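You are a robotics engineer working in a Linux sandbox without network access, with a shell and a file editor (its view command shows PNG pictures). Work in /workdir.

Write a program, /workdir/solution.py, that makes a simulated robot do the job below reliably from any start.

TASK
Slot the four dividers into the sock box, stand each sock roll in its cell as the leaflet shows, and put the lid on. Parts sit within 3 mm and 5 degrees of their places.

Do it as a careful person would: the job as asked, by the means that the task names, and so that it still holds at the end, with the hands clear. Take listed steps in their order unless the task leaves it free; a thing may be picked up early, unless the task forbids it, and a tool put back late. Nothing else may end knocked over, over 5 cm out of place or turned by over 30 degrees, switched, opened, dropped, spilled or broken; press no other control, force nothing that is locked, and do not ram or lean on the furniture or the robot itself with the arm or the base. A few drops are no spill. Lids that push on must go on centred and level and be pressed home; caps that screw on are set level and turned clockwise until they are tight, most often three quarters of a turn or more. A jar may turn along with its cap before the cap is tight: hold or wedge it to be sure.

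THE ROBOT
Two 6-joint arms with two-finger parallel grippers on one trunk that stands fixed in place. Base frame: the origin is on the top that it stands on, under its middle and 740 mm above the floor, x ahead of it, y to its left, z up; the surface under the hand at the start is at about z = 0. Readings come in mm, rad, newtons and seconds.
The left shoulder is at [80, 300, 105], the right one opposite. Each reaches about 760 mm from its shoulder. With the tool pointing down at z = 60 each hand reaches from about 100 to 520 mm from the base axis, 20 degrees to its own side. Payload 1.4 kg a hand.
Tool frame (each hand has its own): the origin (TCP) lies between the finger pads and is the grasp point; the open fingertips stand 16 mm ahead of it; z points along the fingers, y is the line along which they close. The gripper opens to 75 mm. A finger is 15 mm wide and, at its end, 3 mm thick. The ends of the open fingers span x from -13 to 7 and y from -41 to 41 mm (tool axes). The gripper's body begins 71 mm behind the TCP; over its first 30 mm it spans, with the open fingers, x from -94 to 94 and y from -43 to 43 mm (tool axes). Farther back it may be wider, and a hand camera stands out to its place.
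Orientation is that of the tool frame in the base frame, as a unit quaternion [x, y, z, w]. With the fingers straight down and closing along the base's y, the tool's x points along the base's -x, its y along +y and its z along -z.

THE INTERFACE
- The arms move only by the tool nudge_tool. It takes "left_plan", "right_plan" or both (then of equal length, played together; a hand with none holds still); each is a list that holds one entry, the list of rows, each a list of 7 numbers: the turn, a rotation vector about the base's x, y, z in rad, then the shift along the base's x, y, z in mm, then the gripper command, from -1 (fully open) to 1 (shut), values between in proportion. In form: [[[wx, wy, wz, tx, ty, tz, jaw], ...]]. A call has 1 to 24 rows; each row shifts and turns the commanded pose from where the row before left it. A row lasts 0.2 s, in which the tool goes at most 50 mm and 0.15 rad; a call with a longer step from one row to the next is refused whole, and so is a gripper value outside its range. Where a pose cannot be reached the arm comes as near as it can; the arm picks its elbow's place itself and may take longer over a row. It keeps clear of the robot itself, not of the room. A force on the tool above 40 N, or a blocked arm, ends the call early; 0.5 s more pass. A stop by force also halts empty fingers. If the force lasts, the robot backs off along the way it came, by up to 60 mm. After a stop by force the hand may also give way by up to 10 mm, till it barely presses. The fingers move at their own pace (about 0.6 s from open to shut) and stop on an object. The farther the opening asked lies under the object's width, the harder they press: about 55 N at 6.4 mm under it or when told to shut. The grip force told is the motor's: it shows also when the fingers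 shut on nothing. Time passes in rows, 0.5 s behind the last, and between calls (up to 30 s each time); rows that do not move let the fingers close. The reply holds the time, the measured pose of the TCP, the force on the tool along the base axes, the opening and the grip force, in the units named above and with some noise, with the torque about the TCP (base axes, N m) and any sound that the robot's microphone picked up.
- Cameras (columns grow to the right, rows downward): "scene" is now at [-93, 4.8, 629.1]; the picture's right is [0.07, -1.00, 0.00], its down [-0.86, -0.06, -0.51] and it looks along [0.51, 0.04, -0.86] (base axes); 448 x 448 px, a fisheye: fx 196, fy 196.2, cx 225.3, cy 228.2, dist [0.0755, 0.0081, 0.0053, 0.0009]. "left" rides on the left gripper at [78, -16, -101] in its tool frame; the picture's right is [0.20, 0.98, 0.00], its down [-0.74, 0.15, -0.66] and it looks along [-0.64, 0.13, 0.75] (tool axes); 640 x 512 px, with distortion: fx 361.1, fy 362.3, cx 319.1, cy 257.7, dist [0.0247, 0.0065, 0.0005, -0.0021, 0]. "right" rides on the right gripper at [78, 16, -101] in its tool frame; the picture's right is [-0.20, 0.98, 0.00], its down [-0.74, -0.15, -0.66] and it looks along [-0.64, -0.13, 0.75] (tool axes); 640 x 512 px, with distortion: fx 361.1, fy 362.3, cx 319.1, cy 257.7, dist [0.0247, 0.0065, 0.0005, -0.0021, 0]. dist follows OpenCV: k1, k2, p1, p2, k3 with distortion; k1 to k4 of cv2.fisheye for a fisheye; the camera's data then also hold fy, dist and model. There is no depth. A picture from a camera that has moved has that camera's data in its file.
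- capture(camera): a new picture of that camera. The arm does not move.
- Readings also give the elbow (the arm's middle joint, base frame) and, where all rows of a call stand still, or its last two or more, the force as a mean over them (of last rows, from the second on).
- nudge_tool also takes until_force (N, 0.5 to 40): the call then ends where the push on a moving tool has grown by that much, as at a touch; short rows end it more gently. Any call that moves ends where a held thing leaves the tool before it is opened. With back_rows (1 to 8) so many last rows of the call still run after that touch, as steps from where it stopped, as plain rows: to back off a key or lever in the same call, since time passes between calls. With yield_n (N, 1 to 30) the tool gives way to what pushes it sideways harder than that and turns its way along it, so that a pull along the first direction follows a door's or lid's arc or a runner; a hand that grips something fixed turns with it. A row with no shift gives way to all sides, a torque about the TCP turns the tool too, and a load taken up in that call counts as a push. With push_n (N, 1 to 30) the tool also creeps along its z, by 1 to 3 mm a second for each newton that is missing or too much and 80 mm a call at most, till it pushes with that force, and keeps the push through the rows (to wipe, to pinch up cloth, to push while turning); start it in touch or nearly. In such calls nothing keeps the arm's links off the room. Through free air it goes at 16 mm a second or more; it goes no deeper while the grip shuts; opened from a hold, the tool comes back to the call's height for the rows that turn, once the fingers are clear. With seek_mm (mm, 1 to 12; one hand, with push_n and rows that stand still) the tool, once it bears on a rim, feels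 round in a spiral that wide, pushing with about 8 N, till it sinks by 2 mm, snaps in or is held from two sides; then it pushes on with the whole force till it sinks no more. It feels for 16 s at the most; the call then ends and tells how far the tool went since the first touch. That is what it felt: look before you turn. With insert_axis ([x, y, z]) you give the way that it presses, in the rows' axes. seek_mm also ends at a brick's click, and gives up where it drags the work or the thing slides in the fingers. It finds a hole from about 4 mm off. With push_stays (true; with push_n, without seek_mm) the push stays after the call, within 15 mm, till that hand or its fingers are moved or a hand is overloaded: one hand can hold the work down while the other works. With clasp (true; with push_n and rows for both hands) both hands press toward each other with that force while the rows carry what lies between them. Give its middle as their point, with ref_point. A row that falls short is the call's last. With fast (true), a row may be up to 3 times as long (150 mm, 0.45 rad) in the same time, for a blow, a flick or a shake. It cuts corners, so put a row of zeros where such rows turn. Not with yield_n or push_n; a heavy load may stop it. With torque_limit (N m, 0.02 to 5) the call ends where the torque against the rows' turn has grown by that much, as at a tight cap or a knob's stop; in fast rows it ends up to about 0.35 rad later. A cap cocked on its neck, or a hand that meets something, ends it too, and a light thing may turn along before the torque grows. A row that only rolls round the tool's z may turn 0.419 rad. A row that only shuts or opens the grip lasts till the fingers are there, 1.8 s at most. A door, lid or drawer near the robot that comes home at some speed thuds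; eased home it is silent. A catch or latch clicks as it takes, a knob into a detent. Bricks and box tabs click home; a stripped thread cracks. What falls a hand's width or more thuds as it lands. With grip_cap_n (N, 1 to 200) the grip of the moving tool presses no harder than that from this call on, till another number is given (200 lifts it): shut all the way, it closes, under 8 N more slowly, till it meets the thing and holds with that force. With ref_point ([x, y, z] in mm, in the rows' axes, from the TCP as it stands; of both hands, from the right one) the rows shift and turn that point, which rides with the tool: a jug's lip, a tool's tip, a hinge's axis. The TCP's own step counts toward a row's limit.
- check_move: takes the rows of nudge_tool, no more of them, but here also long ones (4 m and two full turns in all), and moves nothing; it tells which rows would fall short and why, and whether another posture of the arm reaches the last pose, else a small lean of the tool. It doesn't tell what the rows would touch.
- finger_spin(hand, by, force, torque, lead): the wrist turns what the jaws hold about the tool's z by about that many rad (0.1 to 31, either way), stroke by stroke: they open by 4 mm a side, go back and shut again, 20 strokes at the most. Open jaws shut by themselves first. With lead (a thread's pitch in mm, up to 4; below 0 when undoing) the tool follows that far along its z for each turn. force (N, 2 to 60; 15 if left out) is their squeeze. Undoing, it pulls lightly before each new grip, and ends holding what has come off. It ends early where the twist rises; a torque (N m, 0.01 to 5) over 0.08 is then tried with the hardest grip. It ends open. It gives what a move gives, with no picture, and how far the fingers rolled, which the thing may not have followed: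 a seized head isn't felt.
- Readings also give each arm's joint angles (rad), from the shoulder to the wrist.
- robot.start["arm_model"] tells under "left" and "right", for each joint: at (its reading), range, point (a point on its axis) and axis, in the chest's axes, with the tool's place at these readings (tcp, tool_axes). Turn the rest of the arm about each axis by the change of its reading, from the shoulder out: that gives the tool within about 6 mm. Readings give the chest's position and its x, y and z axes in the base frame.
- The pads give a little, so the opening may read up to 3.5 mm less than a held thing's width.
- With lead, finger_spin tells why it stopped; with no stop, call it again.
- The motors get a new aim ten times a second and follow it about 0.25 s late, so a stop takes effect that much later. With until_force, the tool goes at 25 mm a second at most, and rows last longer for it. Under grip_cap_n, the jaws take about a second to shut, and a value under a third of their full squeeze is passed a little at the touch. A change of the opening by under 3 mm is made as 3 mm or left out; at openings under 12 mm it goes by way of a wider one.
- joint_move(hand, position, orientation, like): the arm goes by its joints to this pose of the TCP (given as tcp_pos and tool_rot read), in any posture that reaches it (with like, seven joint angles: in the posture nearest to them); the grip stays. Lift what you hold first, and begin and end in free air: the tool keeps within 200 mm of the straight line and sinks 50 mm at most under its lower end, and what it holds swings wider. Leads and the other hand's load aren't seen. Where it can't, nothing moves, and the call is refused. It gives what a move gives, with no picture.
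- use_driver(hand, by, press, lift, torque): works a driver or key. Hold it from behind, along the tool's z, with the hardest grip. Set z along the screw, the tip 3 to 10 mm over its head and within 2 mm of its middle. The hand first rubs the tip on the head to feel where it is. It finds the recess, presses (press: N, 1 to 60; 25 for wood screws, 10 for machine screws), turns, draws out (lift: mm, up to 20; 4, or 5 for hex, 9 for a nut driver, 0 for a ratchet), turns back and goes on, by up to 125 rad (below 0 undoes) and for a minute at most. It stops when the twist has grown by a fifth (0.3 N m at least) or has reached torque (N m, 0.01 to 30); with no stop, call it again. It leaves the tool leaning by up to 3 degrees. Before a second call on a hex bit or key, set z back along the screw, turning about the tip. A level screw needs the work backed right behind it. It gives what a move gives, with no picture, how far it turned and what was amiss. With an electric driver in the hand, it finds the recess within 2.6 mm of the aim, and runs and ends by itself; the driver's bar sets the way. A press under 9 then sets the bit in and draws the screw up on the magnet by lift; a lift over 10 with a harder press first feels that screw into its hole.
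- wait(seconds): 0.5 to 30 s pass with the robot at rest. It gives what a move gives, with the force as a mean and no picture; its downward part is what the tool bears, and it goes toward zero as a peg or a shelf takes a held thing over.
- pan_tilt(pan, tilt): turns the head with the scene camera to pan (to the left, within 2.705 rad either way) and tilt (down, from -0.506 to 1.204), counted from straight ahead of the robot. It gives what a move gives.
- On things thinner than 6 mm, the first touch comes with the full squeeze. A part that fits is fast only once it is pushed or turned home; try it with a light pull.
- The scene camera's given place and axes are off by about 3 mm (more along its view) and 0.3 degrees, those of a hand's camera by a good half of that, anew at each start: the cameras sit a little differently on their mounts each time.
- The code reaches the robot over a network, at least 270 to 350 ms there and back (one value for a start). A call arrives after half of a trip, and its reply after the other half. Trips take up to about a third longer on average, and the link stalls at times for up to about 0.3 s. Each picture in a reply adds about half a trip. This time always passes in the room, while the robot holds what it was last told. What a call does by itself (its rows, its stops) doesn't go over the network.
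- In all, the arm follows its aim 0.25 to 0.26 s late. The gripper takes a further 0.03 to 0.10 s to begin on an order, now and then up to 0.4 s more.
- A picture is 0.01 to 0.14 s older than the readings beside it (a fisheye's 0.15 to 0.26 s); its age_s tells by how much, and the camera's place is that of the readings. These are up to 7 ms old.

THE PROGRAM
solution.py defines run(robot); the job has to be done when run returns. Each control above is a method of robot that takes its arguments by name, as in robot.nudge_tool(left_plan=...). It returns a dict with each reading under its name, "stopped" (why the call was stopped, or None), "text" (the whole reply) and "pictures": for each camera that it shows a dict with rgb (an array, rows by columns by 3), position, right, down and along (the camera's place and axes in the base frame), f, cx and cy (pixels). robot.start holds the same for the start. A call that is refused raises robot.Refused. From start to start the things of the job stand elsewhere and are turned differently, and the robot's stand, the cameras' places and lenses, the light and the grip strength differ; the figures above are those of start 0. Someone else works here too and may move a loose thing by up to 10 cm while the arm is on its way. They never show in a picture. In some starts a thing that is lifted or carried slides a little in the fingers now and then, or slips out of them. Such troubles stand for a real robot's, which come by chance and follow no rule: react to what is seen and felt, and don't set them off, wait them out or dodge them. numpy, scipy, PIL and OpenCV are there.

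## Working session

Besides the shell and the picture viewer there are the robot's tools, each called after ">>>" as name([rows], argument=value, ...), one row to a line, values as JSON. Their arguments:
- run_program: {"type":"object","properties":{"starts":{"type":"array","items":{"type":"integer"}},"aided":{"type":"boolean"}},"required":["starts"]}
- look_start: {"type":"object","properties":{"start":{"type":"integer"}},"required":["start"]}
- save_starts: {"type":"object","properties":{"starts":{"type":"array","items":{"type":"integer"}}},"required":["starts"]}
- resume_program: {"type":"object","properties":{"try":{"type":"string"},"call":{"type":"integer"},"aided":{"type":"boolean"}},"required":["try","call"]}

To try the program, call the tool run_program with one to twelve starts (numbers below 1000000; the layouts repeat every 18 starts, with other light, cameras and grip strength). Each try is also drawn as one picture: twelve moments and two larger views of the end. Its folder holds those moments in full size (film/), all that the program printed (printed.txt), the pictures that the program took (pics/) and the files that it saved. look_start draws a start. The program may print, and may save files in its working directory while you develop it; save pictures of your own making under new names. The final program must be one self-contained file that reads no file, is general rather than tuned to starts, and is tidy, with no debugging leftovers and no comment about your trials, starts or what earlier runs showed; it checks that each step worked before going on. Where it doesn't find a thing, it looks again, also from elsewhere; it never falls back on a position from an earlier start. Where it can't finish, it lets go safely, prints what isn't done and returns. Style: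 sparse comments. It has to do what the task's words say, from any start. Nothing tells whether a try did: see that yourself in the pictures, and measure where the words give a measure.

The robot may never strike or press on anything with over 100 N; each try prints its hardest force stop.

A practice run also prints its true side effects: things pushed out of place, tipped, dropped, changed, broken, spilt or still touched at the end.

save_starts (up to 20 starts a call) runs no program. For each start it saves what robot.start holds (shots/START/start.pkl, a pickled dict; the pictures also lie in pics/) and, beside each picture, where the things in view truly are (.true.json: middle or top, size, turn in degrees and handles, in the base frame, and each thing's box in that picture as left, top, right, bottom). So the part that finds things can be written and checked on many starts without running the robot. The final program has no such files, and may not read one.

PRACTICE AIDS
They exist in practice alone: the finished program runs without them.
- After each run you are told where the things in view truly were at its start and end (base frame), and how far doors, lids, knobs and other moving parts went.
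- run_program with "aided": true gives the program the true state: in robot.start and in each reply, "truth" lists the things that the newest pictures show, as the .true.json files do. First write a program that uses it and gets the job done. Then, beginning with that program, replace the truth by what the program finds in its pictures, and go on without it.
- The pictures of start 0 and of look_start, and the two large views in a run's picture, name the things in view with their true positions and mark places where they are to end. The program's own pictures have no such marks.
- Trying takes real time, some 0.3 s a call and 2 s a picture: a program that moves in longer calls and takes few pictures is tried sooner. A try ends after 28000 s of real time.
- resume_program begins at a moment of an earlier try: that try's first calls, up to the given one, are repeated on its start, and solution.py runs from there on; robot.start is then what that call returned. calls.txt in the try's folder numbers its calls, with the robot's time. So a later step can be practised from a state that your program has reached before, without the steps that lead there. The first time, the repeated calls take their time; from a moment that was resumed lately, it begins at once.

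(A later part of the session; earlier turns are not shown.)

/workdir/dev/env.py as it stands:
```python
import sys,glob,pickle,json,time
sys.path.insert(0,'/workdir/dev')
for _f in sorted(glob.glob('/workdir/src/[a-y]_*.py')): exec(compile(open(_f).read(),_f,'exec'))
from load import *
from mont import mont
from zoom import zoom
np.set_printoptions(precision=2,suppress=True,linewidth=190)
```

>>> run_program(starts=[86,87,89,106,92,95,96,101,93,100,103,108], aided=true)

```text
start 86: the program ran to its end; ended at 1223 s after 651 calls; force stops 0; side effects: none; picture: runs/037_start86/film.png
truly, at the start (base frame, mm): long divider middle [262.0, 540.0, 32.0], turned -90.0 degrees; short divider middle [194.0, 540.0, 32.0], turned -90.0 degrees; long divider middle [304.0, 535.0, 32.0], turned -85.0 degrees; short divider middle [228.0, 540.0, 32.0], turned -90.0 degrees; black sock roll middle [76.0, -110.0, 32.0], turned -137.0 degrees; grey sock roll middle [108.0, 81.0, 32.0], turned 9.0 degrees; white sock roll middle [369.0, -121.0, 32.0], turned 33.0 degrees; blue sock roll middle [201.0, 4.0, 32.0], turned -144.0 degrees; green sock roll middle [487.0, -216.0, 32.0], turned -130.0 degrees; teal sock roll middle [387.0, -12.0, 32.0], turned -133.0 degrees; red sock roll middle [503.0, 192.0, 32.0], turned -5.0 degrees; yellow sock roll middle [204.0, -86.0, 32.0], turned -48.0 degrees; pink sock roll middle [482.0, 115.0, 32.0], turned 87.0 degrees; sock box lid middle [517.0, 628.0, 18.0], turned 34.0 degrees; sock box middle [325.0, 230.0, 40.0], turned -90.0 degrees; leaflet middle [660.0, 157.0, 133.0], turned -87.0 degrees
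truly, at the end (base frame, mm): long divider middle [363.0, 230.0, 30.0], turned 90.0 degrees; short divider middle [326.0, 186.0, 30.0], turned 180.0 degrees; long divider middle [289.0, 231.0, 30.0], turned 90.0 degrees; short divider middle [326.0, 275.0, 30.0], turned 180.0 degrees; black sock roll middle [398.0, 318.0, 38.0], turned 14.0 degrees; grey sock roll middle [400.0, 231.0, 38.0], turned 84.0 degrees; white sock roll middle [400.0, 142.0, 38.0], turned 63.0 degrees; blue sock roll middle [326.0, 317.0, 38.0], turned -38.0 degrees; green sock roll middle [325.0, 230.0, 38.0], turned 34.0 degrees; teal sock roll middle [326.0, 143.0, 38.0], turned -133.0 degrees; red sock roll middle [251.0, 317.0, 38.0], turned 25.0 degrees; yellow sock roll middle [252.0, 230.0, 38.0], turned 13.0 degrees; pink sock roll middle [252.0, 141.0, 38.0], turned 87.0 degrees; sock box lid middle [325.0, 230.0, 92.0], turned -90.0 degrees
checked 14 calls 651

start 87: the program ran to its end; ended at 1756 s after 862 calls; force stops 0; side effects: none; picture: runs/037_start87/film.png
truly, at the start (base frame, mm): long divider middle [157.0, 405.0, 24.0], turned -86.0 degrees; short divider middle [194.0, 390.0, 32.0], turned -90.0 degrees; long divider middle [336.0, 369.0, 24.0], turned -91.0 degrees; short divider middle [228.0, 390.0, 32.0], turned -90.0 degrees; black sock roll middle [296.0, -205.0, 32.0], turned -151.0 degrees; grey sock roll middle [606.0, -298.0, 32.0], turned 142.0 degrees; white sock roll middle [316.0, -321.0, 32.0], turned 142.0 degrees; blue sock roll middle [460.0, -338.0, 32.0], turned 119.0 degrees; green sock roll middle [460.0, -131.0, 32.0], turned 101.0 degrees; teal sock roll middle [243.0, -108.0, 32.0], turned 99.0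 degrees; red sock roll middle [503.0, 113.0, 32.0], turned 26.0 degrees; yellow sock roll middle [26.0, -136.0, 32.0], turned 26.0 degrees; pink sock roll middle [159.0, 70.0, 32.0], turned 161.0 degrees; sock box lid middle [527.0, 430.0, 18.0], turned 100.0 degrees; sock box middle [325.0, 80.0, 40.0], turned -90.0 degrees; leaflet middle [674.0, 20.0, 133.0], turned -90.0 degrees
truly, at the end (base frame, mm): long divider middle [288.0, 81.0, 30.0], turned 90.0 degrees; short divider middle [326.0, 125.0, 30.0], turned 180.0 degrees; long divider middle [362.0, 81.0, 30.0], turned 90.0 degrees; short divider middle [325.0, 36.0, 30.0], turned 180.0 degrees; black sock roll middle [398.0, 169.0, 38.0], turned -91.0 degrees; grey sock roll middle [400.0, 79.0, 38.0], turned -8.0 degrees; white sock roll middle [400.0, -8.0, 38.0], turned -82.0 degrees; blue sock roll middle [324.0, 167.0, 38.0], turned -128.0 degrees; green sock roll middle [325.0, 82.0, 38.0], turned -124.0 degrees; teal sock roll middle [325.0, -8.0, 38.0], turned 129.0 degrees; red sock roll middle [250.0, 169.0, 38.0], turned 55.0 degrees; yellow sock roll middle [252.0, 80.0, 38.0], turned 131.0 degrees; pink sock roll middle [252.0, -8.0, 38.0], turned 161.0 degrees; sock box lid middle [325.0, 80.0, 92.0], turned 90.0 degrees
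Setback: right arm stopped: stopped in row 7 (right hand): the held thing left the tool; the commanded pose is now the measured one
checked 14 calls 862

start 89: the program ran to its end; ended at 1265 s after 660 calls; force stops 0; side effects: none; picture: runs/037_start89/film.png
truly, at the start (base frame, mm): long divider middle [262.0, 580.0, 32.0], turned -90.0 degrees; short divider middle [194.0, 590.0, 32.0], turned -90.0 degrees; long divider middle [327.0, 594.0, 24.0], turned -91.0 degrees; short divider middle [228.0, 590.0, 32.0], turned -90.0 degrees; black sock roll middle [296.0, -39.0, 32.0], turned -79.0 degrees; grey sock roll middle [218.0, -90.0, 32.0], turned 119.0 degrees; white sock roll middle [502.0, 199.0, 32.0], turned -99.0 degrees; blue sock roll middle [370.0, -199.0, 32.0], turned -148.0 degrees; green sock roll middle [493.0, -82.0, 32.0], turned -79.0 degrees; teal sock roll middle [267.0, 93.0, 32.0], turned 153.0 degrees; red sock roll middle [385.0, 24.0, 32.0], turned -103.0 degrees; yellow sock roll middle [145.0, 239.0, 32.0], turned 23.0 degrees; pink sock roll middle [80.0, 97.0, 32.0], turned -115.0 degrees; sock box lid middle [490.0, 688.0, 18.0], turned -83.0 degrees; sock box middle [325.0, 280.0, 40.0], turned -90.0 degrees; leaflet middle [667.0, 194.0, 133.0], turned -92.0 degrees
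truly, at the end (base frame, mm): long divider middle [363.0, 280.0, 30.0], turned 90.0 degrees; short divider middle [326.0, 236.0, 30.0], turned 180.0 degrees; long divider middle [289.0, 280.0, 30.0], turned 90.0 degrees; short divider middle [326.0, 324.0, 30.0], turned -180.0 degrees; black sock roll middle [399.0, 367.0, 38.0], turned -4.0 degrees; grey sock roll middle [401.0, 281.0, 38.0], turned 179.0 degrees; white sock roll middle [401.0, 193.0, 38.0], turned -113.0 degrees; blue sock roll middle [325.0, 369.0, 38.0], turned -43.0 degrees; green sock roll middle [324.0, 280.0, 38.0], turned -5.0 degrees; teal sock roll middle [325.0, 193.0, 38.0], turned -177.0 degrees; red sock roll middle [251.0, 368.0, 38.0], turned -43.0 degrees; yellow sock roll middle [253.0, 280.0, 38.0], turned 23.0 degrees; pink sock roll middle [251.0, 192.0, 38.0], turned -9.0 degrees; sock box lid middle [325.0, 280.0, 92.0], turned -90.0 degrees
checked 14 calls 660

start 106: the program ran to its end; ended at 1487 s after 740 calls; force stops 0; side effects: none; picture: runs/037_start106/film.png
truly, at the start (base frame, mm): long divider middle [532.0, 444.0, 32.0], turned -135.0 degrees; short divider middle [484.0, 492.0, 32.0], turned -135.0 degrees; long divider middle [613.0, 428.0, 24.0], turned -119.0 degrees; short divider middle [508.0, 468.0, 32.0], turned -135.0 degrees; black sock roll middle [108.0, 87.0, 32.0], turned -92.0 degrees; grey sock roll middle [-61.0, -71.0, 32.0], turned -18.0 degrees; white sock roll middle [288.0, -30.0, 32.0], turned 155.0 degrees; blue sock roll middle [364.0, -90.0, 32.0], turned -143.0 degrees; green sock roll middle [221.0, -79.0, 32.0], turned 65.0 degrees; teal sock roll middle [201.0, -198.0, 32.0], turned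 18.0 degrees; red sock roll middle [565.0, 136.0, 32.0], turned -159.0 degrees; yellow sock roll middle [20.0, 169.0, 32.0], turned 74.0 degrees; pink sock roll middle [123.0, -160.0, 32.0], turned 179.0 degrees; sock box lid middle [783.0, 250.0, 18.0], turned -20.0 degrees; leaflet middle [498.0, -180.0, 133.0], turned -134.0 degrees; sock box middle [357.0, 180.0, 40.0], turned -135.0 degrees
truly, at the end (base frame, mm): long divider middle [384.0, 154.0, 30.0], turned -135.0 degrees; short divider middle [327.0, 149.0, 30.0], turned 135.0 degrees; long divider middle [331.0, 207.0, 30.0], turned -135.0 degrees; short divider middle [388.0, 211.0, 30.0], turned 135.0 degrees; black sock roll middle [471.0, 190.0, 38.0], turned -1.0 degrees; grey sock roll middle [410.0, 128.0, 38.0], turned 163.0 degrees; white sock roll middle [347.0, 66.0, 38.0], turned -159.0 degrees; blue sock roll middle [420.0, 241.0, 38.0], turned -83.0 degrees; green sock roll middle [358.0, 180.0, 38.0], turned 126.0 degrees; teal sock roll middle [295.0, 117.0, 38.0], turned 18.0 degrees; red sock roll middle [367.0, 295.0, 38.0], turned -159.0 degrees; yellow sock roll middle [304.0, 231.0, 38.0], turned 75.0 degrees; pink sock roll middle [243.0, 171.0, 38.0], turned -151.0 degrees; sock box lid middle [421.0, 269.0, 96.0], turned -87.0 degrees
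Setback: left arm stopped: out of reach
Setback: left arm stopped: stopped in row 14 (left hand): the held thing left the tool; the commanded pose is now the measured one
Setback: box, lid or leaflet not found
Setback: box, lid or leaflet not found
Setback: box, lid or leaflet not found
Setback: box, lid or leaflet not found
Setback: box, lid or leaflet not found
GIVEN UP 22
checked 13 calls 740

start 92: the program ran to its end; ended at 1722 s after 831 calls; force stops 3, the hardest at 49 N; side effects: none; picture: runs/037_start92/film.png
truly, at the start (base frame, mm): long divider middle [329.0, 642.0, 24.0], turned -87.0 degrees; short divider middle [194.0, 590.0, 32.0], turned -90.0 degrees; long divider middle [296.0, 590.0, 32.0], turned -90.0 degrees; short divider middle [228.0, 590.0, 32.0], turned -90.0 degrees; black sock roll middle [126.0, 54.0, 32.0], turned 146.0 degrees; grey sock roll middle [48.0, -146.0, 32.0], turned 95.0 degrees; white sock roll middle [360.0, 61.0, 32.0], turned 29.0 degrees; blue sock roll middle [440.0, -52.0, 32.0], turned -151.0 degrees; green sock roll middle [454.0, 94.0, 32.0], turned 84.0 degrees; teal sock roll middle [488.0, 24.0, 32.0], turned -102.0 degrees; red sock roll middle [283.0, -167.0, 32.0], turned 86.0 degrees; yellow sock roll middle [114.0, 172.0, 32.0], turned -163.0 degrees; pink sock roll middle [452.0, -188.0, 32.0], turned 161.0 degrees; sock box lid middle [498.0, 611.0, 18.0], turned 85.0 degrees; sock box middle [325.0, 280.0, 40.0], turned -90.0 degrees; leaflet middle [665.0, 238.0, 133.0], turned -90.0 degrees
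truly, at the end (base frame, mm): long divider middle [333.0, 650.0, 82.0], turned -109.0 degrees; short divider middle [196.0, 590.0, 32.0], turned -90.0 degrees; long divider middle [374.0, 595.0, 27.0], turned -99.0 degrees; short divider middle [226.0, 586.0, 32.0], turned -90.0 degrees; black sock roll middle [126.0, 54.0, 32.0], turned 146.0 degrees; grey sock roll middle [48.0, -146.0, 32.0], turned 95.0 degrees; white sock roll middle [360.0, 61.0, 32.0], turned 29.0 degrees; blue sock roll middle [440.0, -52.0, 32.0], turned -151.0 degrees; green sock roll middle [454.0, 94.0, 32.0], turned 84.0 degrees; teal sock roll middle [488.0, 24.0, 32.0], turned -102.0 degrees; red sock roll middle [283.0, -167.0, 32.0], turned 86.0 degrees; yellow sock roll middle [114.0, 172.0, 32.0], turned -163.0 degrees; pink sock roll middle [452.0, -188.0, 32.0], turned 161.0 degrees; sock box lid middle [524.0, 724.0, 18.0], turned 97.0 degrees
Setback: left arm stopped: stopped in row 4 (left hand): the held thing left the tool; the commanded pose is now the measured one
Setback: the long divider does not go into its place
Setback: the long divider does not go into its place
Setback: the box is not where it was
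Setback: left arm stopped: stopped in row 12 (left hand): the force on the tool passed its limit at 49 N (the readings are from after the stop); the commanded pose is now the measured one
Setback: left arm stopped: stopped in row 10 (left hand): the force on the tool passed its limit at 44 N (the readings are from after the stop); the commanded pose is now the measured one
GIVEN UP 0
checked 0 calls 831

start 95: the program ran to its end; ended at 1522 s after 743 calls; force stops 0; side effects: none; picture: runs/037_start95/film.png
truly, at the start (base frame, mm): long divider middle [132.0, 479.0, 24.0], turned -103.0 degrees; short divider middle [194.0, 490.0, 32.0], turned -90.0 degrees; long divider middle [373.0, 509.0, 24.0], turned -86.0 degrees; short divider middle [228.0, 490.0, 32.0], turned -90.0 degrees; black sock roll middle [490.0, 12.0, 32.0], turned 55.0 degrees; grey sock roll middle [324.0, -44.0, 32.0], turned 80.0 degrees; white sock roll middle [512.0, 174.0, 32.0], turned 68.0 degrees; blue sock roll middle [146.0, -34.0, 32.0], turned -108.0 degrees; green sock roll middle [383.0, -206.0, 32.0], turned -154.0 degrees; teal sock roll middle [331.0, -125.0, 32.0], turned 62.0 degrees; red sock roll middle [484.0, -106.0, 32.0], turned 32.0 degrees; yellow sock roll middle [59.0, 156.0, 32.0], turned -88.0 degrees; pink sock roll middle [463.0, -284.0, 32.0], turned 171.0 degrees; sock box lid middle [556.0, 549.0, 18.0], turned 10.0 degrees; sock box middle [325.0, 180.0, 40.0], turned -90.0 degrees; leaflet middle [674.0, 120.0, 133.0], turned -90.0 degrees
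truly, at the end (base frame, mm): long divider middle [288.0, 180.0, 30.0], turned 90.0 degrees; short divider middle [326.0, 136.0, 30.0], turned 180.0 degrees; long divider middle [362.0, 180.0, 30.0], turned 90.0 degrees; short divider middle [326.0, 224.0, 30.0], turned 180.0 degrees; black sock roll middle [398.0, 268.0, 38.0], turned 131.0 degrees; grey sock roll middle [401.0, 181.0, 38.0], turned 140.0 degrees; white sock roll middle [399.0, 90.0, 38.0], turned 68.0 degrees; blue sock roll middle [324.0, 269.0, 38.0], turned -60.0 degrees; green sock roll middle [325.0, 180.0, 38.0], turned -18.0 degrees; teal sock roll middle [326.0, 93.0, 38.0], turned 77.0 degrees; red sock roll middle [251.0, 268.0, 38.0], turned 167.0 degrees; yellow sock roll middle [252.0, 181.0, 38.0], turned -12.0 degrees; pink sock roll middle [252.0, 91.0, 38.0], turned -9.0 degrees; sock box lid middle [325.0, 180.0, 92.0], turned -90.0 degrees
Setback: the blue roll is not where it was
checked 14 calls 743

start 96: the program ran to its end; ended at 1468 s after 737 calls; force stops 0; side effects: none; picture: runs/037_start96/film.png
truly, at the start (base frame, mm): long divider middle [169.0, 593.0, 24.0], turned -90.0 degrees; short divider middle [194.0, 590.0, 32.0], turned -90.0 degrees; long divider middle [351.0, 567.0, 24.0], turned -95.0 degrees; short divider middle [228.0, 590.0, 32.0], turned -90.0 degrees; black sock roll middle [94.0, -31.0, 32.0], turned 74.0 degrees; grey sock roll middle [463.0, 20.0, 32.0], turned -165.0 degrees; white sock roll middle [477.0, -101.0, 32.0], turned -155.0 degrees; blue sock roll middle [160.0, 319.0, 32.0], turned 46.0 degrees; green sock roll middle [516.0, -214.0, 32.0], turned 62.0 degrees; teal sock roll middle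 [120.0, 193.0, 32.0], turned -118.0 degrees; red sock roll middle [343.0, -145.0, 32.0], turned -45.0 degrees; yellow sock roll middle [240.0, -54.0, 32.0], turned 172.0 degrees; pink sock roll middle [497.0, 97.0, 32.0], turned -160.0 degrees; sock box lid middle [592.0, 621.0, 18.0], turned -176.0 degrees; sock box middle [325.0, 280.0, 40.0], turned -90.0 degrees; leaflet middle [647.0, 192.0, 133.0], turned -88.0 degrees
truly, at the end (base frame, mm): long divider middle [289.0, 280.0, 30.0], turned 90.0 degrees; short divider middle [326.0, 236.0, 30.0], turned 180.0 degrees; long divider middle [363.0, 280.0, 30.0], turned -90.0 degrees; short divider middle [326.0, 324.0, 30.0], turned -180.0 degrees; black sock roll middle [397.0, 367.0, 38.0], turned -92.0 degrees; grey sock roll middle [400.0, 281.0, 38.0], turned -135.0 degrees; white sock roll middle [400.0, 191.0, 38.0], turned -139.0 degrees; blue sock roll middle [325.0, 369.0, 38.0], turned -149.0 degrees; green sock roll middle [324.0, 281.0, 38.0], turned -147.0 degrees; teal sock roll middle [325.0, 192.0, 38.0], turned -42.0 degrees; red sock roll middle [252.0, 369.0, 38.0], turned 29.0 degrees; yellow sock roll middle [252.0, 280.0, 38.0], turned -126.0 degrees; pink sock roll middle [252.0, 192.0, 38.0], turned -160.0 degrees; sock box lid middle [325.0, 280.0, 92.0], turned 90.0 degrees
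checked 14 calls 737

start 101: the program ran to its end; ended at 1371 s after 693 calls; force stops 0; side effects: none; picture: runs/037_start101/film.png
truly, at the start (base frame, mm): long divider middle [346.0, 539.0, 24.0], turned -84.0 degrees; short divider middle [194.0, 540.0, 32.0], turned -90.0 degrees; long divider middle [296.0, 540.0, 32.0], turned -90.0 degrees; short divider middle [228.0, 540.0, 32.0], turned -90.0 degrees; black sock roll middle [185.0, 2.0, 32.0], turned 30.0 degrees; grey sock roll middle [143.0, 143.0, 32.0], turned 52.0 degrees; white sock roll middle [492.0, 205.0, 32.0], turned 101.0 degrees; blue sock roll middle [276.0, 24.0, 32.0], turned -54.0 degrees; green sock roll middle [426.0, -205.0, 32.0], turned 54.0 degrees; teal sock roll middle [264.0, -136.0, 32.0], turned 127.0 degrees; red sock roll middle [127.0, -218.0, 32.0], turned -57.0 degrees; yellow sock roll middle [86.0, -90.0, 32.0], turned -78.0 degrees; pink sock roll middle [425.0, -120.0, 32.0], turned 94.0 degrees; sock box lid middle [524.0, 545.0, 18.0], turned 85.0 degrees; sock box middle [325.0, 230.0, 40.0], turned -90.0 degrees; leaflet middle [659.0, 146.0, 133.0], turned -90.0 degrees
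truly, at the end (base frame, mm): long divider middle [289.0, 231.0, 30.0], turned 90.0 degrees; short divider middle [326.0, 186.0, 30.0], turned 180.0 degrees; long divider middle [363.0, 231.0, 30.0], turned 90.0 degrees; short divider middle [326.0, 275.0, 30.0], turned -180.0 degrees; black sock roll middle [398.0, 319.0, 38.0], turned 131.0 degrees; grey sock roll middle [400.0, 230.0, 38.0], turned 81.0 degrees; white sock roll middle [401.0, 140.0, 38.0], turned 71.0 degrees; blue sock roll middle [324.0, 318.0, 38.0], turned -38.0 degrees; green sock roll middle [325.0, 232.0, 38.0], turned 174.0 degrees; teal sock roll middle [326.0, 141.0, 38.0], turned 142.0 degrees; red sock roll middle [251.0, 317.0, 38.0], turned 123.0 degrees; yellow sock roll middle [251.0, 229.0, 38.0], turned 12.0 degrees; pink sock roll middle [253.0, 142.0, 38.0], turned 124.0 degrees; sock box lid middle [325.0, 230.0, 92.0], turned 90.0 degrees
Setback: the black roll is not where it was
checked 14 calls 693

start 93: the program ran to its end; ended at 1493 s after 721 calls; force stops 0; side effects: none; picture: runs/037_start93/film.png
truly, at the start (base frame, mm): long divider middle [169.0, 473.0, 24.0], turned -90.0 degrees; short divider middle [194.0, 490.0, 32.0], turned -90.0 degrees; long divider middle [347.0, 468.0, 24.0], turned -99.0 degrees; short divider middle [228.0, 490.0, 32.0], turned -90.0 degrees; black sock roll middle [142.0, -233.0, 32.0], turned 60.0 degrees; grey sock roll middle [340.0, -40.0, 32.0], turned -101.0 degrees; white sock roll middle [313.0, -194.0, 32.0], turned 42.0 degrees; blue sock roll middle [100.0, -55.0, 32.0], turned 4.0 degrees; green sock roll middle [467.0, -193.0, 32.0], turned 29.0 degrees; teal sock roll middle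 [432.0, -93.0, 32.0], turned 108.0 degrees; red sock roll middle [275.0, -359.0, 32.0], turned -62.0 degrees; yellow sock roll middle [143.0, 26.0, 32.0], turned -142.0 degrees; pink sock roll middle [249.0, -66.0, 32.0], turned 58.0 degrees; sock box lid middle [568.0, 528.0, 18.0], turned -112.0 degrees; sock box middle [325.0, 180.0, 40.0], turned -90.0 degrees; leaflet middle [659.0, 101.0, 133.0], turned -89.0 degrees
truly, at the end (base frame, mm): long divider middle [289.0, 181.0, 30.0], turned 90.0 degrees; short divider middle [326.0, 137.0, 30.0], turned 180.0 degrees; long divider middle [363.0, 181.0, 30.0], turned 90.0 degrees; short divider middle [326.0, 225.0, 30.0], turned 180.0 degrees; black sock roll middle [398.0, 269.0, 38.0], turned 176.0 degrees; grey sock roll middle [401.0, 181.0, 38.0], turned -56.0 degrees; white sock roll middle [400.0, 93.0, 38.0], turned 116.0 degrees; blue sock roll middle [324.0, 267.0, 38.0], turned 34.0 degrees; green sock roll middle [325.0, 180.0, 38.0], turned -168.0 degrees; teal sock roll middle [326.0, 92.0, 38.0], turned 108.0 degrees; red sock roll middle [253.0, 269.0, 38.0], turned -153.0 degrees; yellow sock roll middle [251.0, 181.0, 38.0], turned -82.0 degrees; pink sock roll middle [253.0, 90.0, 38.0], turned 104.0 degrees; sock box lid middle [325.0, 179.0, 92.0], turned -90.0 degrees
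Setback: right arm stopped: stopped in row 10 (right hand): the held thing left the tool; the commanded pose is now the measured one
checked 14 calls 721

start 100: the program ran to its end; ended at 1415 s after 728 calls; force stops 0; side effects: none; picture: runs/037_start100/film.png
truly, at the start (base frame, mm): long divider middle [330.0, 601.0, 24.0], turned -84.0 degrees; short divider middle [194.0, 590.0, 32.0], turned -90.0 degrees; long divider middle [296.0, 590.0, 32.0], turned -90.0 degrees; short divider middle [228.0, 590.0, 32.0], turned -90.0 degrees; black sock roll middle [172.0, 91.0, 32.0], turned 50.0 degrees; grey sock roll middle [272.0, -90.0, 32.0], turned 95.0 degrees; white sock roll middle [435.0, -2.0, 32.0], turned 104.0 degrees; blue sock roll middle [200.0, -3.0, 32.0], turned -44.0 degrees; green sock roll middle [348.0, -252.0, 32.0], turned 132.0 degrees; teal sock roll middle [332.0, 36.0, 32.0], turned 160.0 degrees; red sock roll middle [497.0, 181.0, 32.0], turned -23.0 degrees; yellow sock roll middle [474.0, -131.0, 32.0], turned -42.0 degrees; pink sock roll middle [63.0, -155.0, 32.0], turned 103.0 degrees; sock box lid middle [536.0, 694.0, 18.0], turned 162.0 degrees; sock box middle [325.0, 280.0, 40.0], turned -90.0 degrees; leaflet middle [675.0, 229.0, 133.0], turned -88.0 degrees
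truly, at the end (base frame, mm): long divider middle [289.0, 281.0, 30.0], turned -90.0 degrees; short divider middle [326.0, 236.0, 30.0], turned 180.0 degrees; long divider middle [363.0, 281.0, 30.0], turned -90.0 degrees; short divider middle [326.0, 325.0, 30.0], turned 180.0 degrees; black sock roll middle [399.0, 366.0, 38.0], turned 80.0 degrees; grey sock roll middle [399.0, 281.0, 38.0], turned 155.0 degrees; white sock roll middle [401.0, 192.0, 38.0], turned 135.0 degrees; blue sock roll middle [324.0, 368.0, 38.0], turned 77.0 degrees; green sock roll middle [325.0, 279.0, 38.0], turned -62.0 degrees; teal sock roll middle [326.0, 193.0, 38.0], turned 161.0 degrees; red sock roll middle [252.0, 368.0, 38.0], turned 7.0 degrees; yellow sock roll middle [251.0, 280.0, 38.0], turned 78.0 degrees; pink sock roll middle [251.0, 192.0, 38.0], turned -167.0 degrees; sock box lid middle [326.0, 279.0, 92.0], turned 90.0 degrees
Setback: the black roll is not where it was
checked 14 calls 728

start 103: the program ran to its end; ended at 1293 s after 637 calls; force stops 0; side effects: none; picture: runs/037_start103/film.png
truly, at the start (base frame, mm): long divider middle [138.0, 542.0, 24.0], turned -95.0 degrees; short divider middle [194.0, 590.0, 32.0], turned -90.0 degrees; long divider middle [334.0, 623.0, 24.0], turned -84.0 degrees; short divider middle [228.0, 590.0, 32.0], turned -90.0 degrees; black sock roll middle [237.0, -58.0, 32.0], turned -150.0 degrees; grey sock roll middle [111.0, -71.0, 32.0], turned 86.0 degrees; white sock roll middle [446.0, 74.0, 32.0], turned -89.0 degrees; blue sock roll middle [360.0, -131.0, 32.0], turned 72.0 degrees; green sock roll middle [581.0, -108.0, 32.0], turned -8.0 degrees; teal sock roll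 middle [212.0, 85.0, 32.0], turned 91.0 degrees; red sock roll middle [492.0, 152.0, 32.0], turned 2.0 degrees; yellow sock roll middle [328.0, 50.0, 32.0], turned 86.0 degrees; pink sock roll middle [490.0, -241.0, 32.0], turned 104.0 degrees; sock box lid middle [578.0, 638.0, 18.0], turned -139.0 degrees; sock box middle [325.0, 280.0, 40.0], turned -90.0 degrees; leaflet middle [648.0, 196.0, 133.0], turned -91.0 degrees
truly, at the end (base frame, mm): long divider middle [363.0, 281.0, 30.0], turned 90.0 degrees; short divider middle [325.0, 236.0, 30.0], turned 180.0 degrees; long divider middle [289.0, 281.0, 30.0], turned -90.0 degrees; short divider middle [326.0, 325.0, 30.0], turned 180.0 degrees; black sock roll middle [397.0, 368.0, 38.0], turned -27.0 degrees; grey sock roll middle [399.0, 281.0, 38.0], turned 161.0 degrees; white sock roll middle [399.0, 193.0, 38.0], turned -44.0 degrees; blue sock roll middle [325.0, 367.0, 38.0], turned 162.0 degrees; green sock roll middle [325.0, 280.0, 38.0], turned 158.0 degrees; teal sock roll middle [324.0, 192.0, 38.0], turned 122.0 degrees; red sock roll middle [251.0, 368.0, 38.0], turned 32.0 degrees; yellow sock roll middle [252.0, 280.0, 38.0], turned 131.0 degrees; pink sock roll middle [251.0, 192.0, 38.0], turned -120.0 degrees; sock box lid middle [326.0, 280.0, 92.0], turned -90.0 degrees
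Setback: the black roll is not where it was
checked 14 calls 637

start 108: the program ran to its end; ended at 1376 s after 711 calls; force stops 0; side effects: none; picture: runs/037_start108/film.png
truly, at the start (base frame, mm): long divider middle [343.0, 561.0, 24.0], turned -97.0 degrees; short divider middle [194.0, 590.0, 32.0], turned -90.0 degrees; long divider middle [308.0, 587.0, 32.0], turned -90.0 degrees; short divider middle [228.0, 590.0, 32.0], turned -90.0 degrees; black sock roll middle [381.0, -106.0, 32.0], turned 164.0 degrees; grey sock roll middle [108.0, -95.0, 32.0], turned -12.0 degrees; white sock roll middle [511.0, 271.0, 32.0], turned 48.0 degrees; blue sock roll middle [340.0, 82.0, 32.0], turned 107.0 degrees; green sock roll middle [481.0, 101.0, 32.0], turned -173.0 degrees; teal sock roll middle [128.0, 141.0, 32.0], turned 153.0 degrees; red sock roll middle [331.0, -13.0, 32.0], turned 38.0 degrees; yellow sock roll middle [529.0, -90.0, 32.0], turned 135.0 degrees; pink sock roll middle [442.0, -182.0, 32.0], turned -91.0 degrees; sock box lid middle [552.0, 682.0, 18.0], turned -12.0 degrees; sock box middle [325.0, 280.0, 40.0], turned -90.0 degrees; leaflet middle [670.0, 206.0, 133.0], turned -92.0 degrees
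truly, at the end (base frame, mm): long divider middle [289.0, 281.0, 30.0], turned 90.0 degrees; short divider middle [326.0, 236.0, 30.0], turned 180.0 degrees; long divider middle [363.0, 280.0, 30.0], turned 90.0 degrees; short divider middle [326.0, 325.0, 30.0], turned 180.0 degrees; black sock roll middle [399.0, 367.0, 38.0], turned -61.0 degrees; grey sock roll middle [400.0, 280.0, 38.0], turned 78.0 degrees; white sock roll middle [401.0, 191.0, 38.0], turned 3.0 degrees; blue sock roll middle [324.0, 368.0, 38.0], turned -148.0 degrees; green sock roll middle [325.0, 280.0, 38.0], turned -144.0 degrees; teal sock roll middle [325.0, 192.0, 38.0], turned 153.0 degrees; red sock roll middle [252.0, 369.0, 38.0], turned 113.0 degrees; yellow sock roll middle [252.0, 280.0, 38.0], turned -105.0 degrees; pink sock roll middle [251.0, 192.0, 38.0], turned 16.0 degrees; sock box lid middle [326.0, 279.0, 92.0], turned -90.0 degrees
checked 14 calls 711
```

View /workdir/runs/037_start92/film.png

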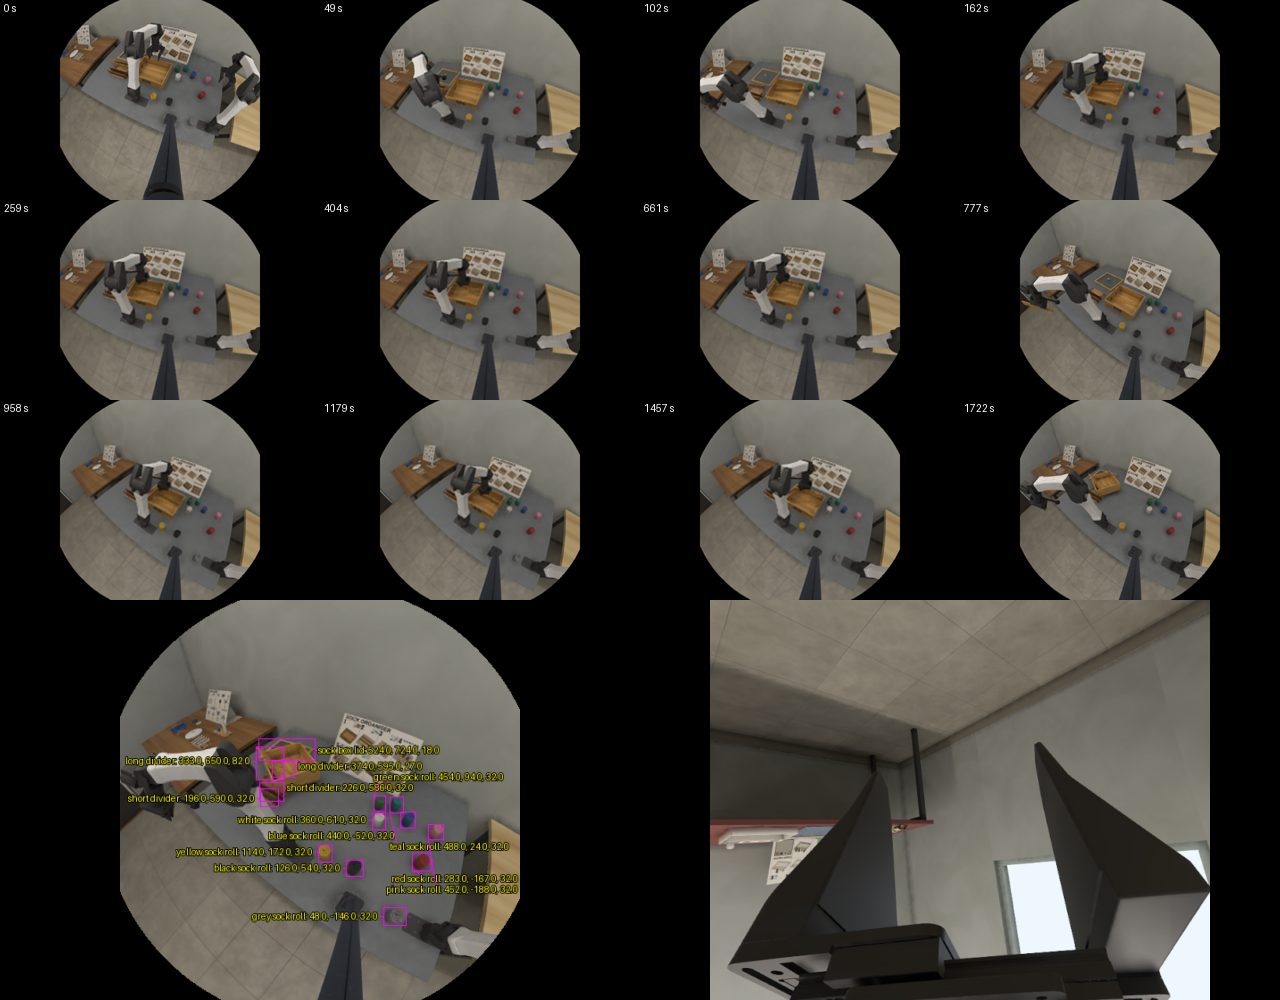

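```bash
cd /workdir && grep -v "glide\|settle" runs/037_start92/log.txt | sed -n 1,75p | cut -c1-215; cat dev/t34.py
```

```text
  9 left  read_leaflet:1155/calibrate:1149 box ok hits 253 share 0.97 strain  3.4 moved [ 0.7  7.3 -2.5] tcp [235.3 293.1 203.3] w 75.0 rolls 3
 11 left  read_leaflet:1155/calibrate:1149 box ok hits 216 share 0.86 strain  2.7 moved [ 0.4 -0.2  1.9] tcp [285.8 224.2 188.4] w 75.0 rolls 3
 13 left  read_leaflet:1155/calibrate:1149 box ok hits 185 share 0.86 strain  2.7 moved [-0.5 -0.4  1.1] tcp [305.9 315.9 176.2] w 75.0 rolls 3
 15 left  read_leaflet:1157              box -- hits   0 share 0.00 strain  0.0 moved [ 0.3  0.1 -1.1] tcp [493.2  75.3 198.6] w 75.0 rolls 3
     fit read_leaflet:1157: hits 136 share 1.00 strain 0.5 d [-0.3  1.4 -0.2  0.1 -0.3 -0.5] sd [0.1 1.2 0.3 4.4 0.3 1.9]
['black', 'grey', 'white', 'blue', 'green', 'teal', 'red', 'yellow', 'pink']
CHECKPOINT call 15 step 0 cpu 5
 17 left  find_dividers:1319             box -- hits   0 share 0.00 strain  0.0 moved [ 0.  0. -0.] tcp [205.3 462.  191.9] w 75.0 rolls 3
 19 left  find_dividers:1319             box -- hits   0 share 0.00 strain  0.0 moved [ 0.  0. -0.] tcp [275.6 511.6 191.5] w 75.0 rolls 3
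 21 left  find_dividers:1319             box -- hits   0 share 0.00 strain  0.0 moved [ 0.  0. -0.] tcp [336.  478.2 185.5] w 75.0 rolls 3
     choose left long divider [296.  609.5   4. ] cost 25 [-71.   0.  39.] (yaw 90 lean 0) (yaw -90 lean 0) t 0.1
     choose left long divider [329.8 651.9   0. ] cost 26 [-71.   0.  39.] (yaw 93 lean 0) (yaw -90 lean 0) t 0.2
     choose left long divider [296.  609.5   4. ] cost 25 [-71.   0.  39.] (yaw 90 lean 0) (yaw -90 lean 0) t 0.1
 23 left  take:1217                      box -- hits   0 share 0.00 strain  0.0 moved [-0.  0. -0.] tcp [294.8 513.9 103. ] w 49.9 rolls 3
     fit take:1217: hits 172 share 0.98 strain 2.0 d [-0.2  0.   0.5 -9.6  0.5  0.9] sd [0.2 0.2 0.  0.4 0.3 1.9]
 34 left  slot:1351                      box ok hits 114 share 0.81 strain  5.1 moved [0.7 0.6 1. ] tcp [327.6 423.7 136.1] w 3.1 rolls 3
     fit slot:1351: hits 57 share 1.00 strain 0.2 d [-0.   0.1  0.1 -0.7  0.3 -0.2] sd [0.1 0.2 0.1 0.2 0.3 1.7]
 36 left  slot:1354                      box ok hits 143 share 0.89 strain  2.2 moved [0.5 0.2 0.3] tcp [348.4 352.4 135. ] w 3.1 rolls 3
     fit slot:1354: hits 50 share 0.88 strain 0.2 d [ 0.1 -0.3  0.1  0.2  0.2  0.9] sd [0.2 0.3 0.2 0.3 0.4 2. ]
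 48 left  find_dividers:1319             box ok hits  73 share 0.95 strain  2.4 moved [ 1.  -1.6 -0.6] tcp [238.6 419.1 185.1] w 75.0 rolls 3
 50 left  find_dividers:1319             box -- hits  14 share 1.00 strain  0.1 moved [-0.2  0.4  0. ] tcp [307.5 460.  177.3] w 75.0 rolls 3
 52 left  find_dividers:1319             box ok hits  47 share 0.87 strain  0.4 moved [-0.3  0.5  0.4] tcp [367.6 452.2 185.4] w 75.0 rolls 3
     choose left long divider [333.2 646.1   0. ] cost 27 [-71.   0.  39.] (yaw 92 lean 0) (yaw -90 lean 0) t 0.2
     choose left long divider [333.2 646.1   0. ] cost 29 [-71.   0.  39.] (yaw 92 lean 0) (yaw -90 lean 0) t 0.2
 54 left  take:1217                      box -- hits   0 share 0.00 strain  0.0 moved [ 0.  -0.  -0.2] tcp [337.3 550.9  97.9] w 49.9 rolls 3
     fit take:1217: hits 154 share 0.94 strain 0.5 d [-0.2  0.   0.4  2.2  1.7  0.4] sd [0.3 0.4 0.1 0.8 0.3 2. ]
 65 left  slot:1351                      box -- hits   9 share 0.64 strain  0.0 moved [-0.   0.  -0.1] tcp [230.6  78.8 133.5] w 3.0 rolls 3
     fit slot:1351: hits 49 share 0.83 strain 9.3 d [ 0.4  4.9 -0.1 -5.3 -0.8 -8.3] sd [0.1 0.5 0.2 0.4 0.3 2.4]
 67 left  slot:1354                      box ok hits 153 share 0.86 strain  0.8 moved [ 0.2 -0.4  0.2] tcp [347.9 351.9 137.8] w 3.0 rolls 3
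     fit slot:1354: hits 56 share 0.93 strain 2.7 d [ 0.2  1.6  0.1 -1.   0.4 -4.6] sd [0.2 0.3 0.1 0.4 0.3 2.1]
     sink slot:1359 left 75.1 F [ 0.1 -0.3  1.4]
 75 left  slot:1366                      box ok hits 126 share 0.89 strain  0.4 moved [-0.3 -0.  -0. ] tcp [366.4 354.4 110.4] w 3.0 rolls 3
     sink slot:1367 left 2.3 F [3.5 2.  8.9]
     sink slot:1368 left -5.3 F [-1.7 -0.1 16.5]
 90 left  slot:1351                      box -- hits   0 share 0.00 strain  0.0 moved [ 0.4  0.  -0.1] tcp [230.1  76.5 135.2] w 3.1 rolls 3
     fit slot:1351: hits 41 share 0.71 strain 3.3 d [ 0.2 -2.5  0.2  3.4  0.3  1.2] sd [0.1 0.3 0.2 0.3 0.3 2.3]
 92 left  slot:1354                      box ok hits 156 share 0.88 strain  1.4 moved [ 0.4 -0.5  0.3] tcp [349.5 352.9 139.8] w 3.1 rolls 3
     fit slot:1354: hits 39 share 0.67 strain 0.1 d [-0.1  0.1  0.   0.   0.  -0.5] sd [0.2 0.2 0.2 0.3 0.4 2. ]
     sink slot:1359 left 75.1 F [-0.5  0.4  2.4]
100 left  slot:1366                      box ok hits 125 share 0.86 strain  0.9 moved [-0.4  0.2 -0.1] tcp [365.9 355.7 111.9] w 3.1 rolls 3
     sink slot:1367 left 2.0 F [-2.1  0.2  1. ]
     sink slot:1368 left -17.3 F [-6.   0.5 -1.6]
     sink slot:1368 left 5.0 F [-2.7 -4.  21.3]
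122 left  slotted:1374                   box ok hits 165 share 0.98 strain  0.7 moved [ 0.6  0.5 -0.2] tcp [339.5 275.3 182.6] w 75.0 rolls 3
     fit slotted:1375: hits 164 share 0.98 strain 1.0 d [ 0.  -0.1  0.   0.   0.   5. ] sd [0.1 0.2 0.1 0.3 0.3 0.6]
CHECK 122 long divider False [ 0. -0.  5.] [ 0.  -0.1  0. ]
     choose left long divider [366.  284.7  11. ] cost 27 [-71.   0.  39.] (yaw -90 lean 0) (yaw -90 lean 0) t 0.1
145 left  slot:1351                      box ok hits  59 share 0.83 strain  0.6 moved [ 0.4 -0.3 -0.2] tcp [148.3 574.5 129.9] w 3.1 rolls 3
     fit slot:1351: hits 52 share 0.93 strain 2.0 d [ 0.2  0.7  0.1  0.6  1.2 -2.9] sd [0.1 0.2 0.1 0.3 0.3 1.7]
147 left  slot:1354                      box ok hits 163 share 0.85 strain  0.2 moved [-0.5  0.7  0.1] tcp [346.5 354.8 136.9] w 3.1 rolls 3
     fit slot:1354: hits 47 share 0.84 strain 0.6 d [-0.1 -0.2  0.2  0.   0.1  0.8] sd [0.2 0.3 0.2 0.3 0.4 2.1]
     sink slot:1359 left 74.9 F [-1.8  0.6  0.9]
155 left  slot:1366                      box ok hits 108 share 0.81 strain  0.3 moved [-0.1 -0.6 -0.1] tcp [366.7 355.4 108.1] w 3.0 rolls 3
     sink slot:1367 left 0.9 F [5.8 0.9 1.3]
     sink slot:1368 left -16.3 F [2.6 0.9 2.2]
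     sink slot:1368 left 0.7 F [ 1.1 -1.2 19.9]
178 left  slotted:1374                   box ok hits 168 share 0.91 strain  1.0 moved [-0.1  0.2 -0.4] tcp [296.  275.9 165.6] w 74.7 rolls 3
     fit slotted:1375: hits 163 share 0.97 strain 1.0 d [ 0.  -0.   0.  -0.  -0.   4.9] sd [0.1 0.1 0.1 0.3 0.3 0.3]
CHECK 178 long divider False [-0.   0.   4.9] [ 0. -0.  0.]
     choose left long divider [366.  284.7  10.9] cost 29 [-71.   0.  39.] (yaw -90 lean 0) (yaw -90 lean 0) t 0.1
200 left  slot:1351                      box ok hits  64 share 0.84 strain  1.0 moved [ 0.8 -0.1  0.4] tcp [149.  576.  132.6] w 3.0 rolls 3
     fit slot:1351: hits 53 share 0.95 strain 0.4 d [ 0.1 -0.2 -0.   0.7 -0.1 -1.1] sd [0.1 0.3 0.2 0.3 0.3 1.8]
202 left  slot:1354                      box ok hits 137 share 0.88 strain  1.0 moved [ 0.   0.9 -0.4] tcp [347.6 354.4 134.5] w 3.0 rolls 3
     fit slot:1354: hits 49 share 0.88 strain 0.5 d [-0.1  0.6  0.1 -0.7  0.  -0.3] sd [0.2 0.3 0.2 0.3 0.4 1.9]
     sink slot:1359 left 75.2 F [1.2 0.2 1.6]
210 left  slot:1366                      box ok hits 103 share 0.82 strain  0.5 moved [-0.2 -0.5  0.2] tcp [366.3 355.7 107.7] w 3.0 rolls 3
     sink slot:1367 left 1.3 F [ 1.1 -0.4  3.3]
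     sink slot:1368 left -15.8 F [-4.7 -0.5 -1.5]
     sink slot:1368 left 1.2 F [ 0.7  0.2 22. ]
233 left  slotted:1374                   box ok hits 167 share 0.91 strain  1.1 moved [-0.3 -0.4 -0.3] tcp [295.2 276.  166.3] w 75.0 rolls 3
     fit slotted:1375: hits 158 share 0.94 strain 1.0 d [ 0.  -0.1  0.  -0.  -0.   5. ] sd [0.1 0.1 0.1 0.3 0.3 0.3]
CHECK 233 long divider False [-0.  0.  5.] [ 0.  -0.1  0. ]
     choose left long divider [366.  284.7  11. ] cost 28 [-71.   0.  39.] (yaw -90 lean 0) (yaw -90 lean 0) t 0.1
254 left  slot:1351                      box -- hits  10 share 0.71 strain  0.3 moved [ 0.7 -0.1  0.4] tcp [232.1  78.4 134.8] w 3.0 rolls 3
     fit slot:1351: hits 54 share 0.98 strain 1.1 d [ 0.1  0.5  0.1  0.6  0.3 -2.6] sd [0.1 0.2 0.1 0.3 0.3 1.8]
exec(open('/workdir/dev/env.py').read())
d=sys.argv[1]; lo,hi=int(sys.argv[2]),int(sys.argv[3]); key=sys.argv[4]
for n,name,kw,r in records(d):
    if lo<=n<=hi and 'truth' in r:
        print(n,name[:5],'tcp',np.round(r.get('left_tcp_pos',[0]),0),'w',r.get('left_width'),'F',r.get('left_wrist_force'),[(t['centre'],t['yaw'],t['tilt'],t['foot_top_z']) for t in r['truth'] if key in t['name']])
```

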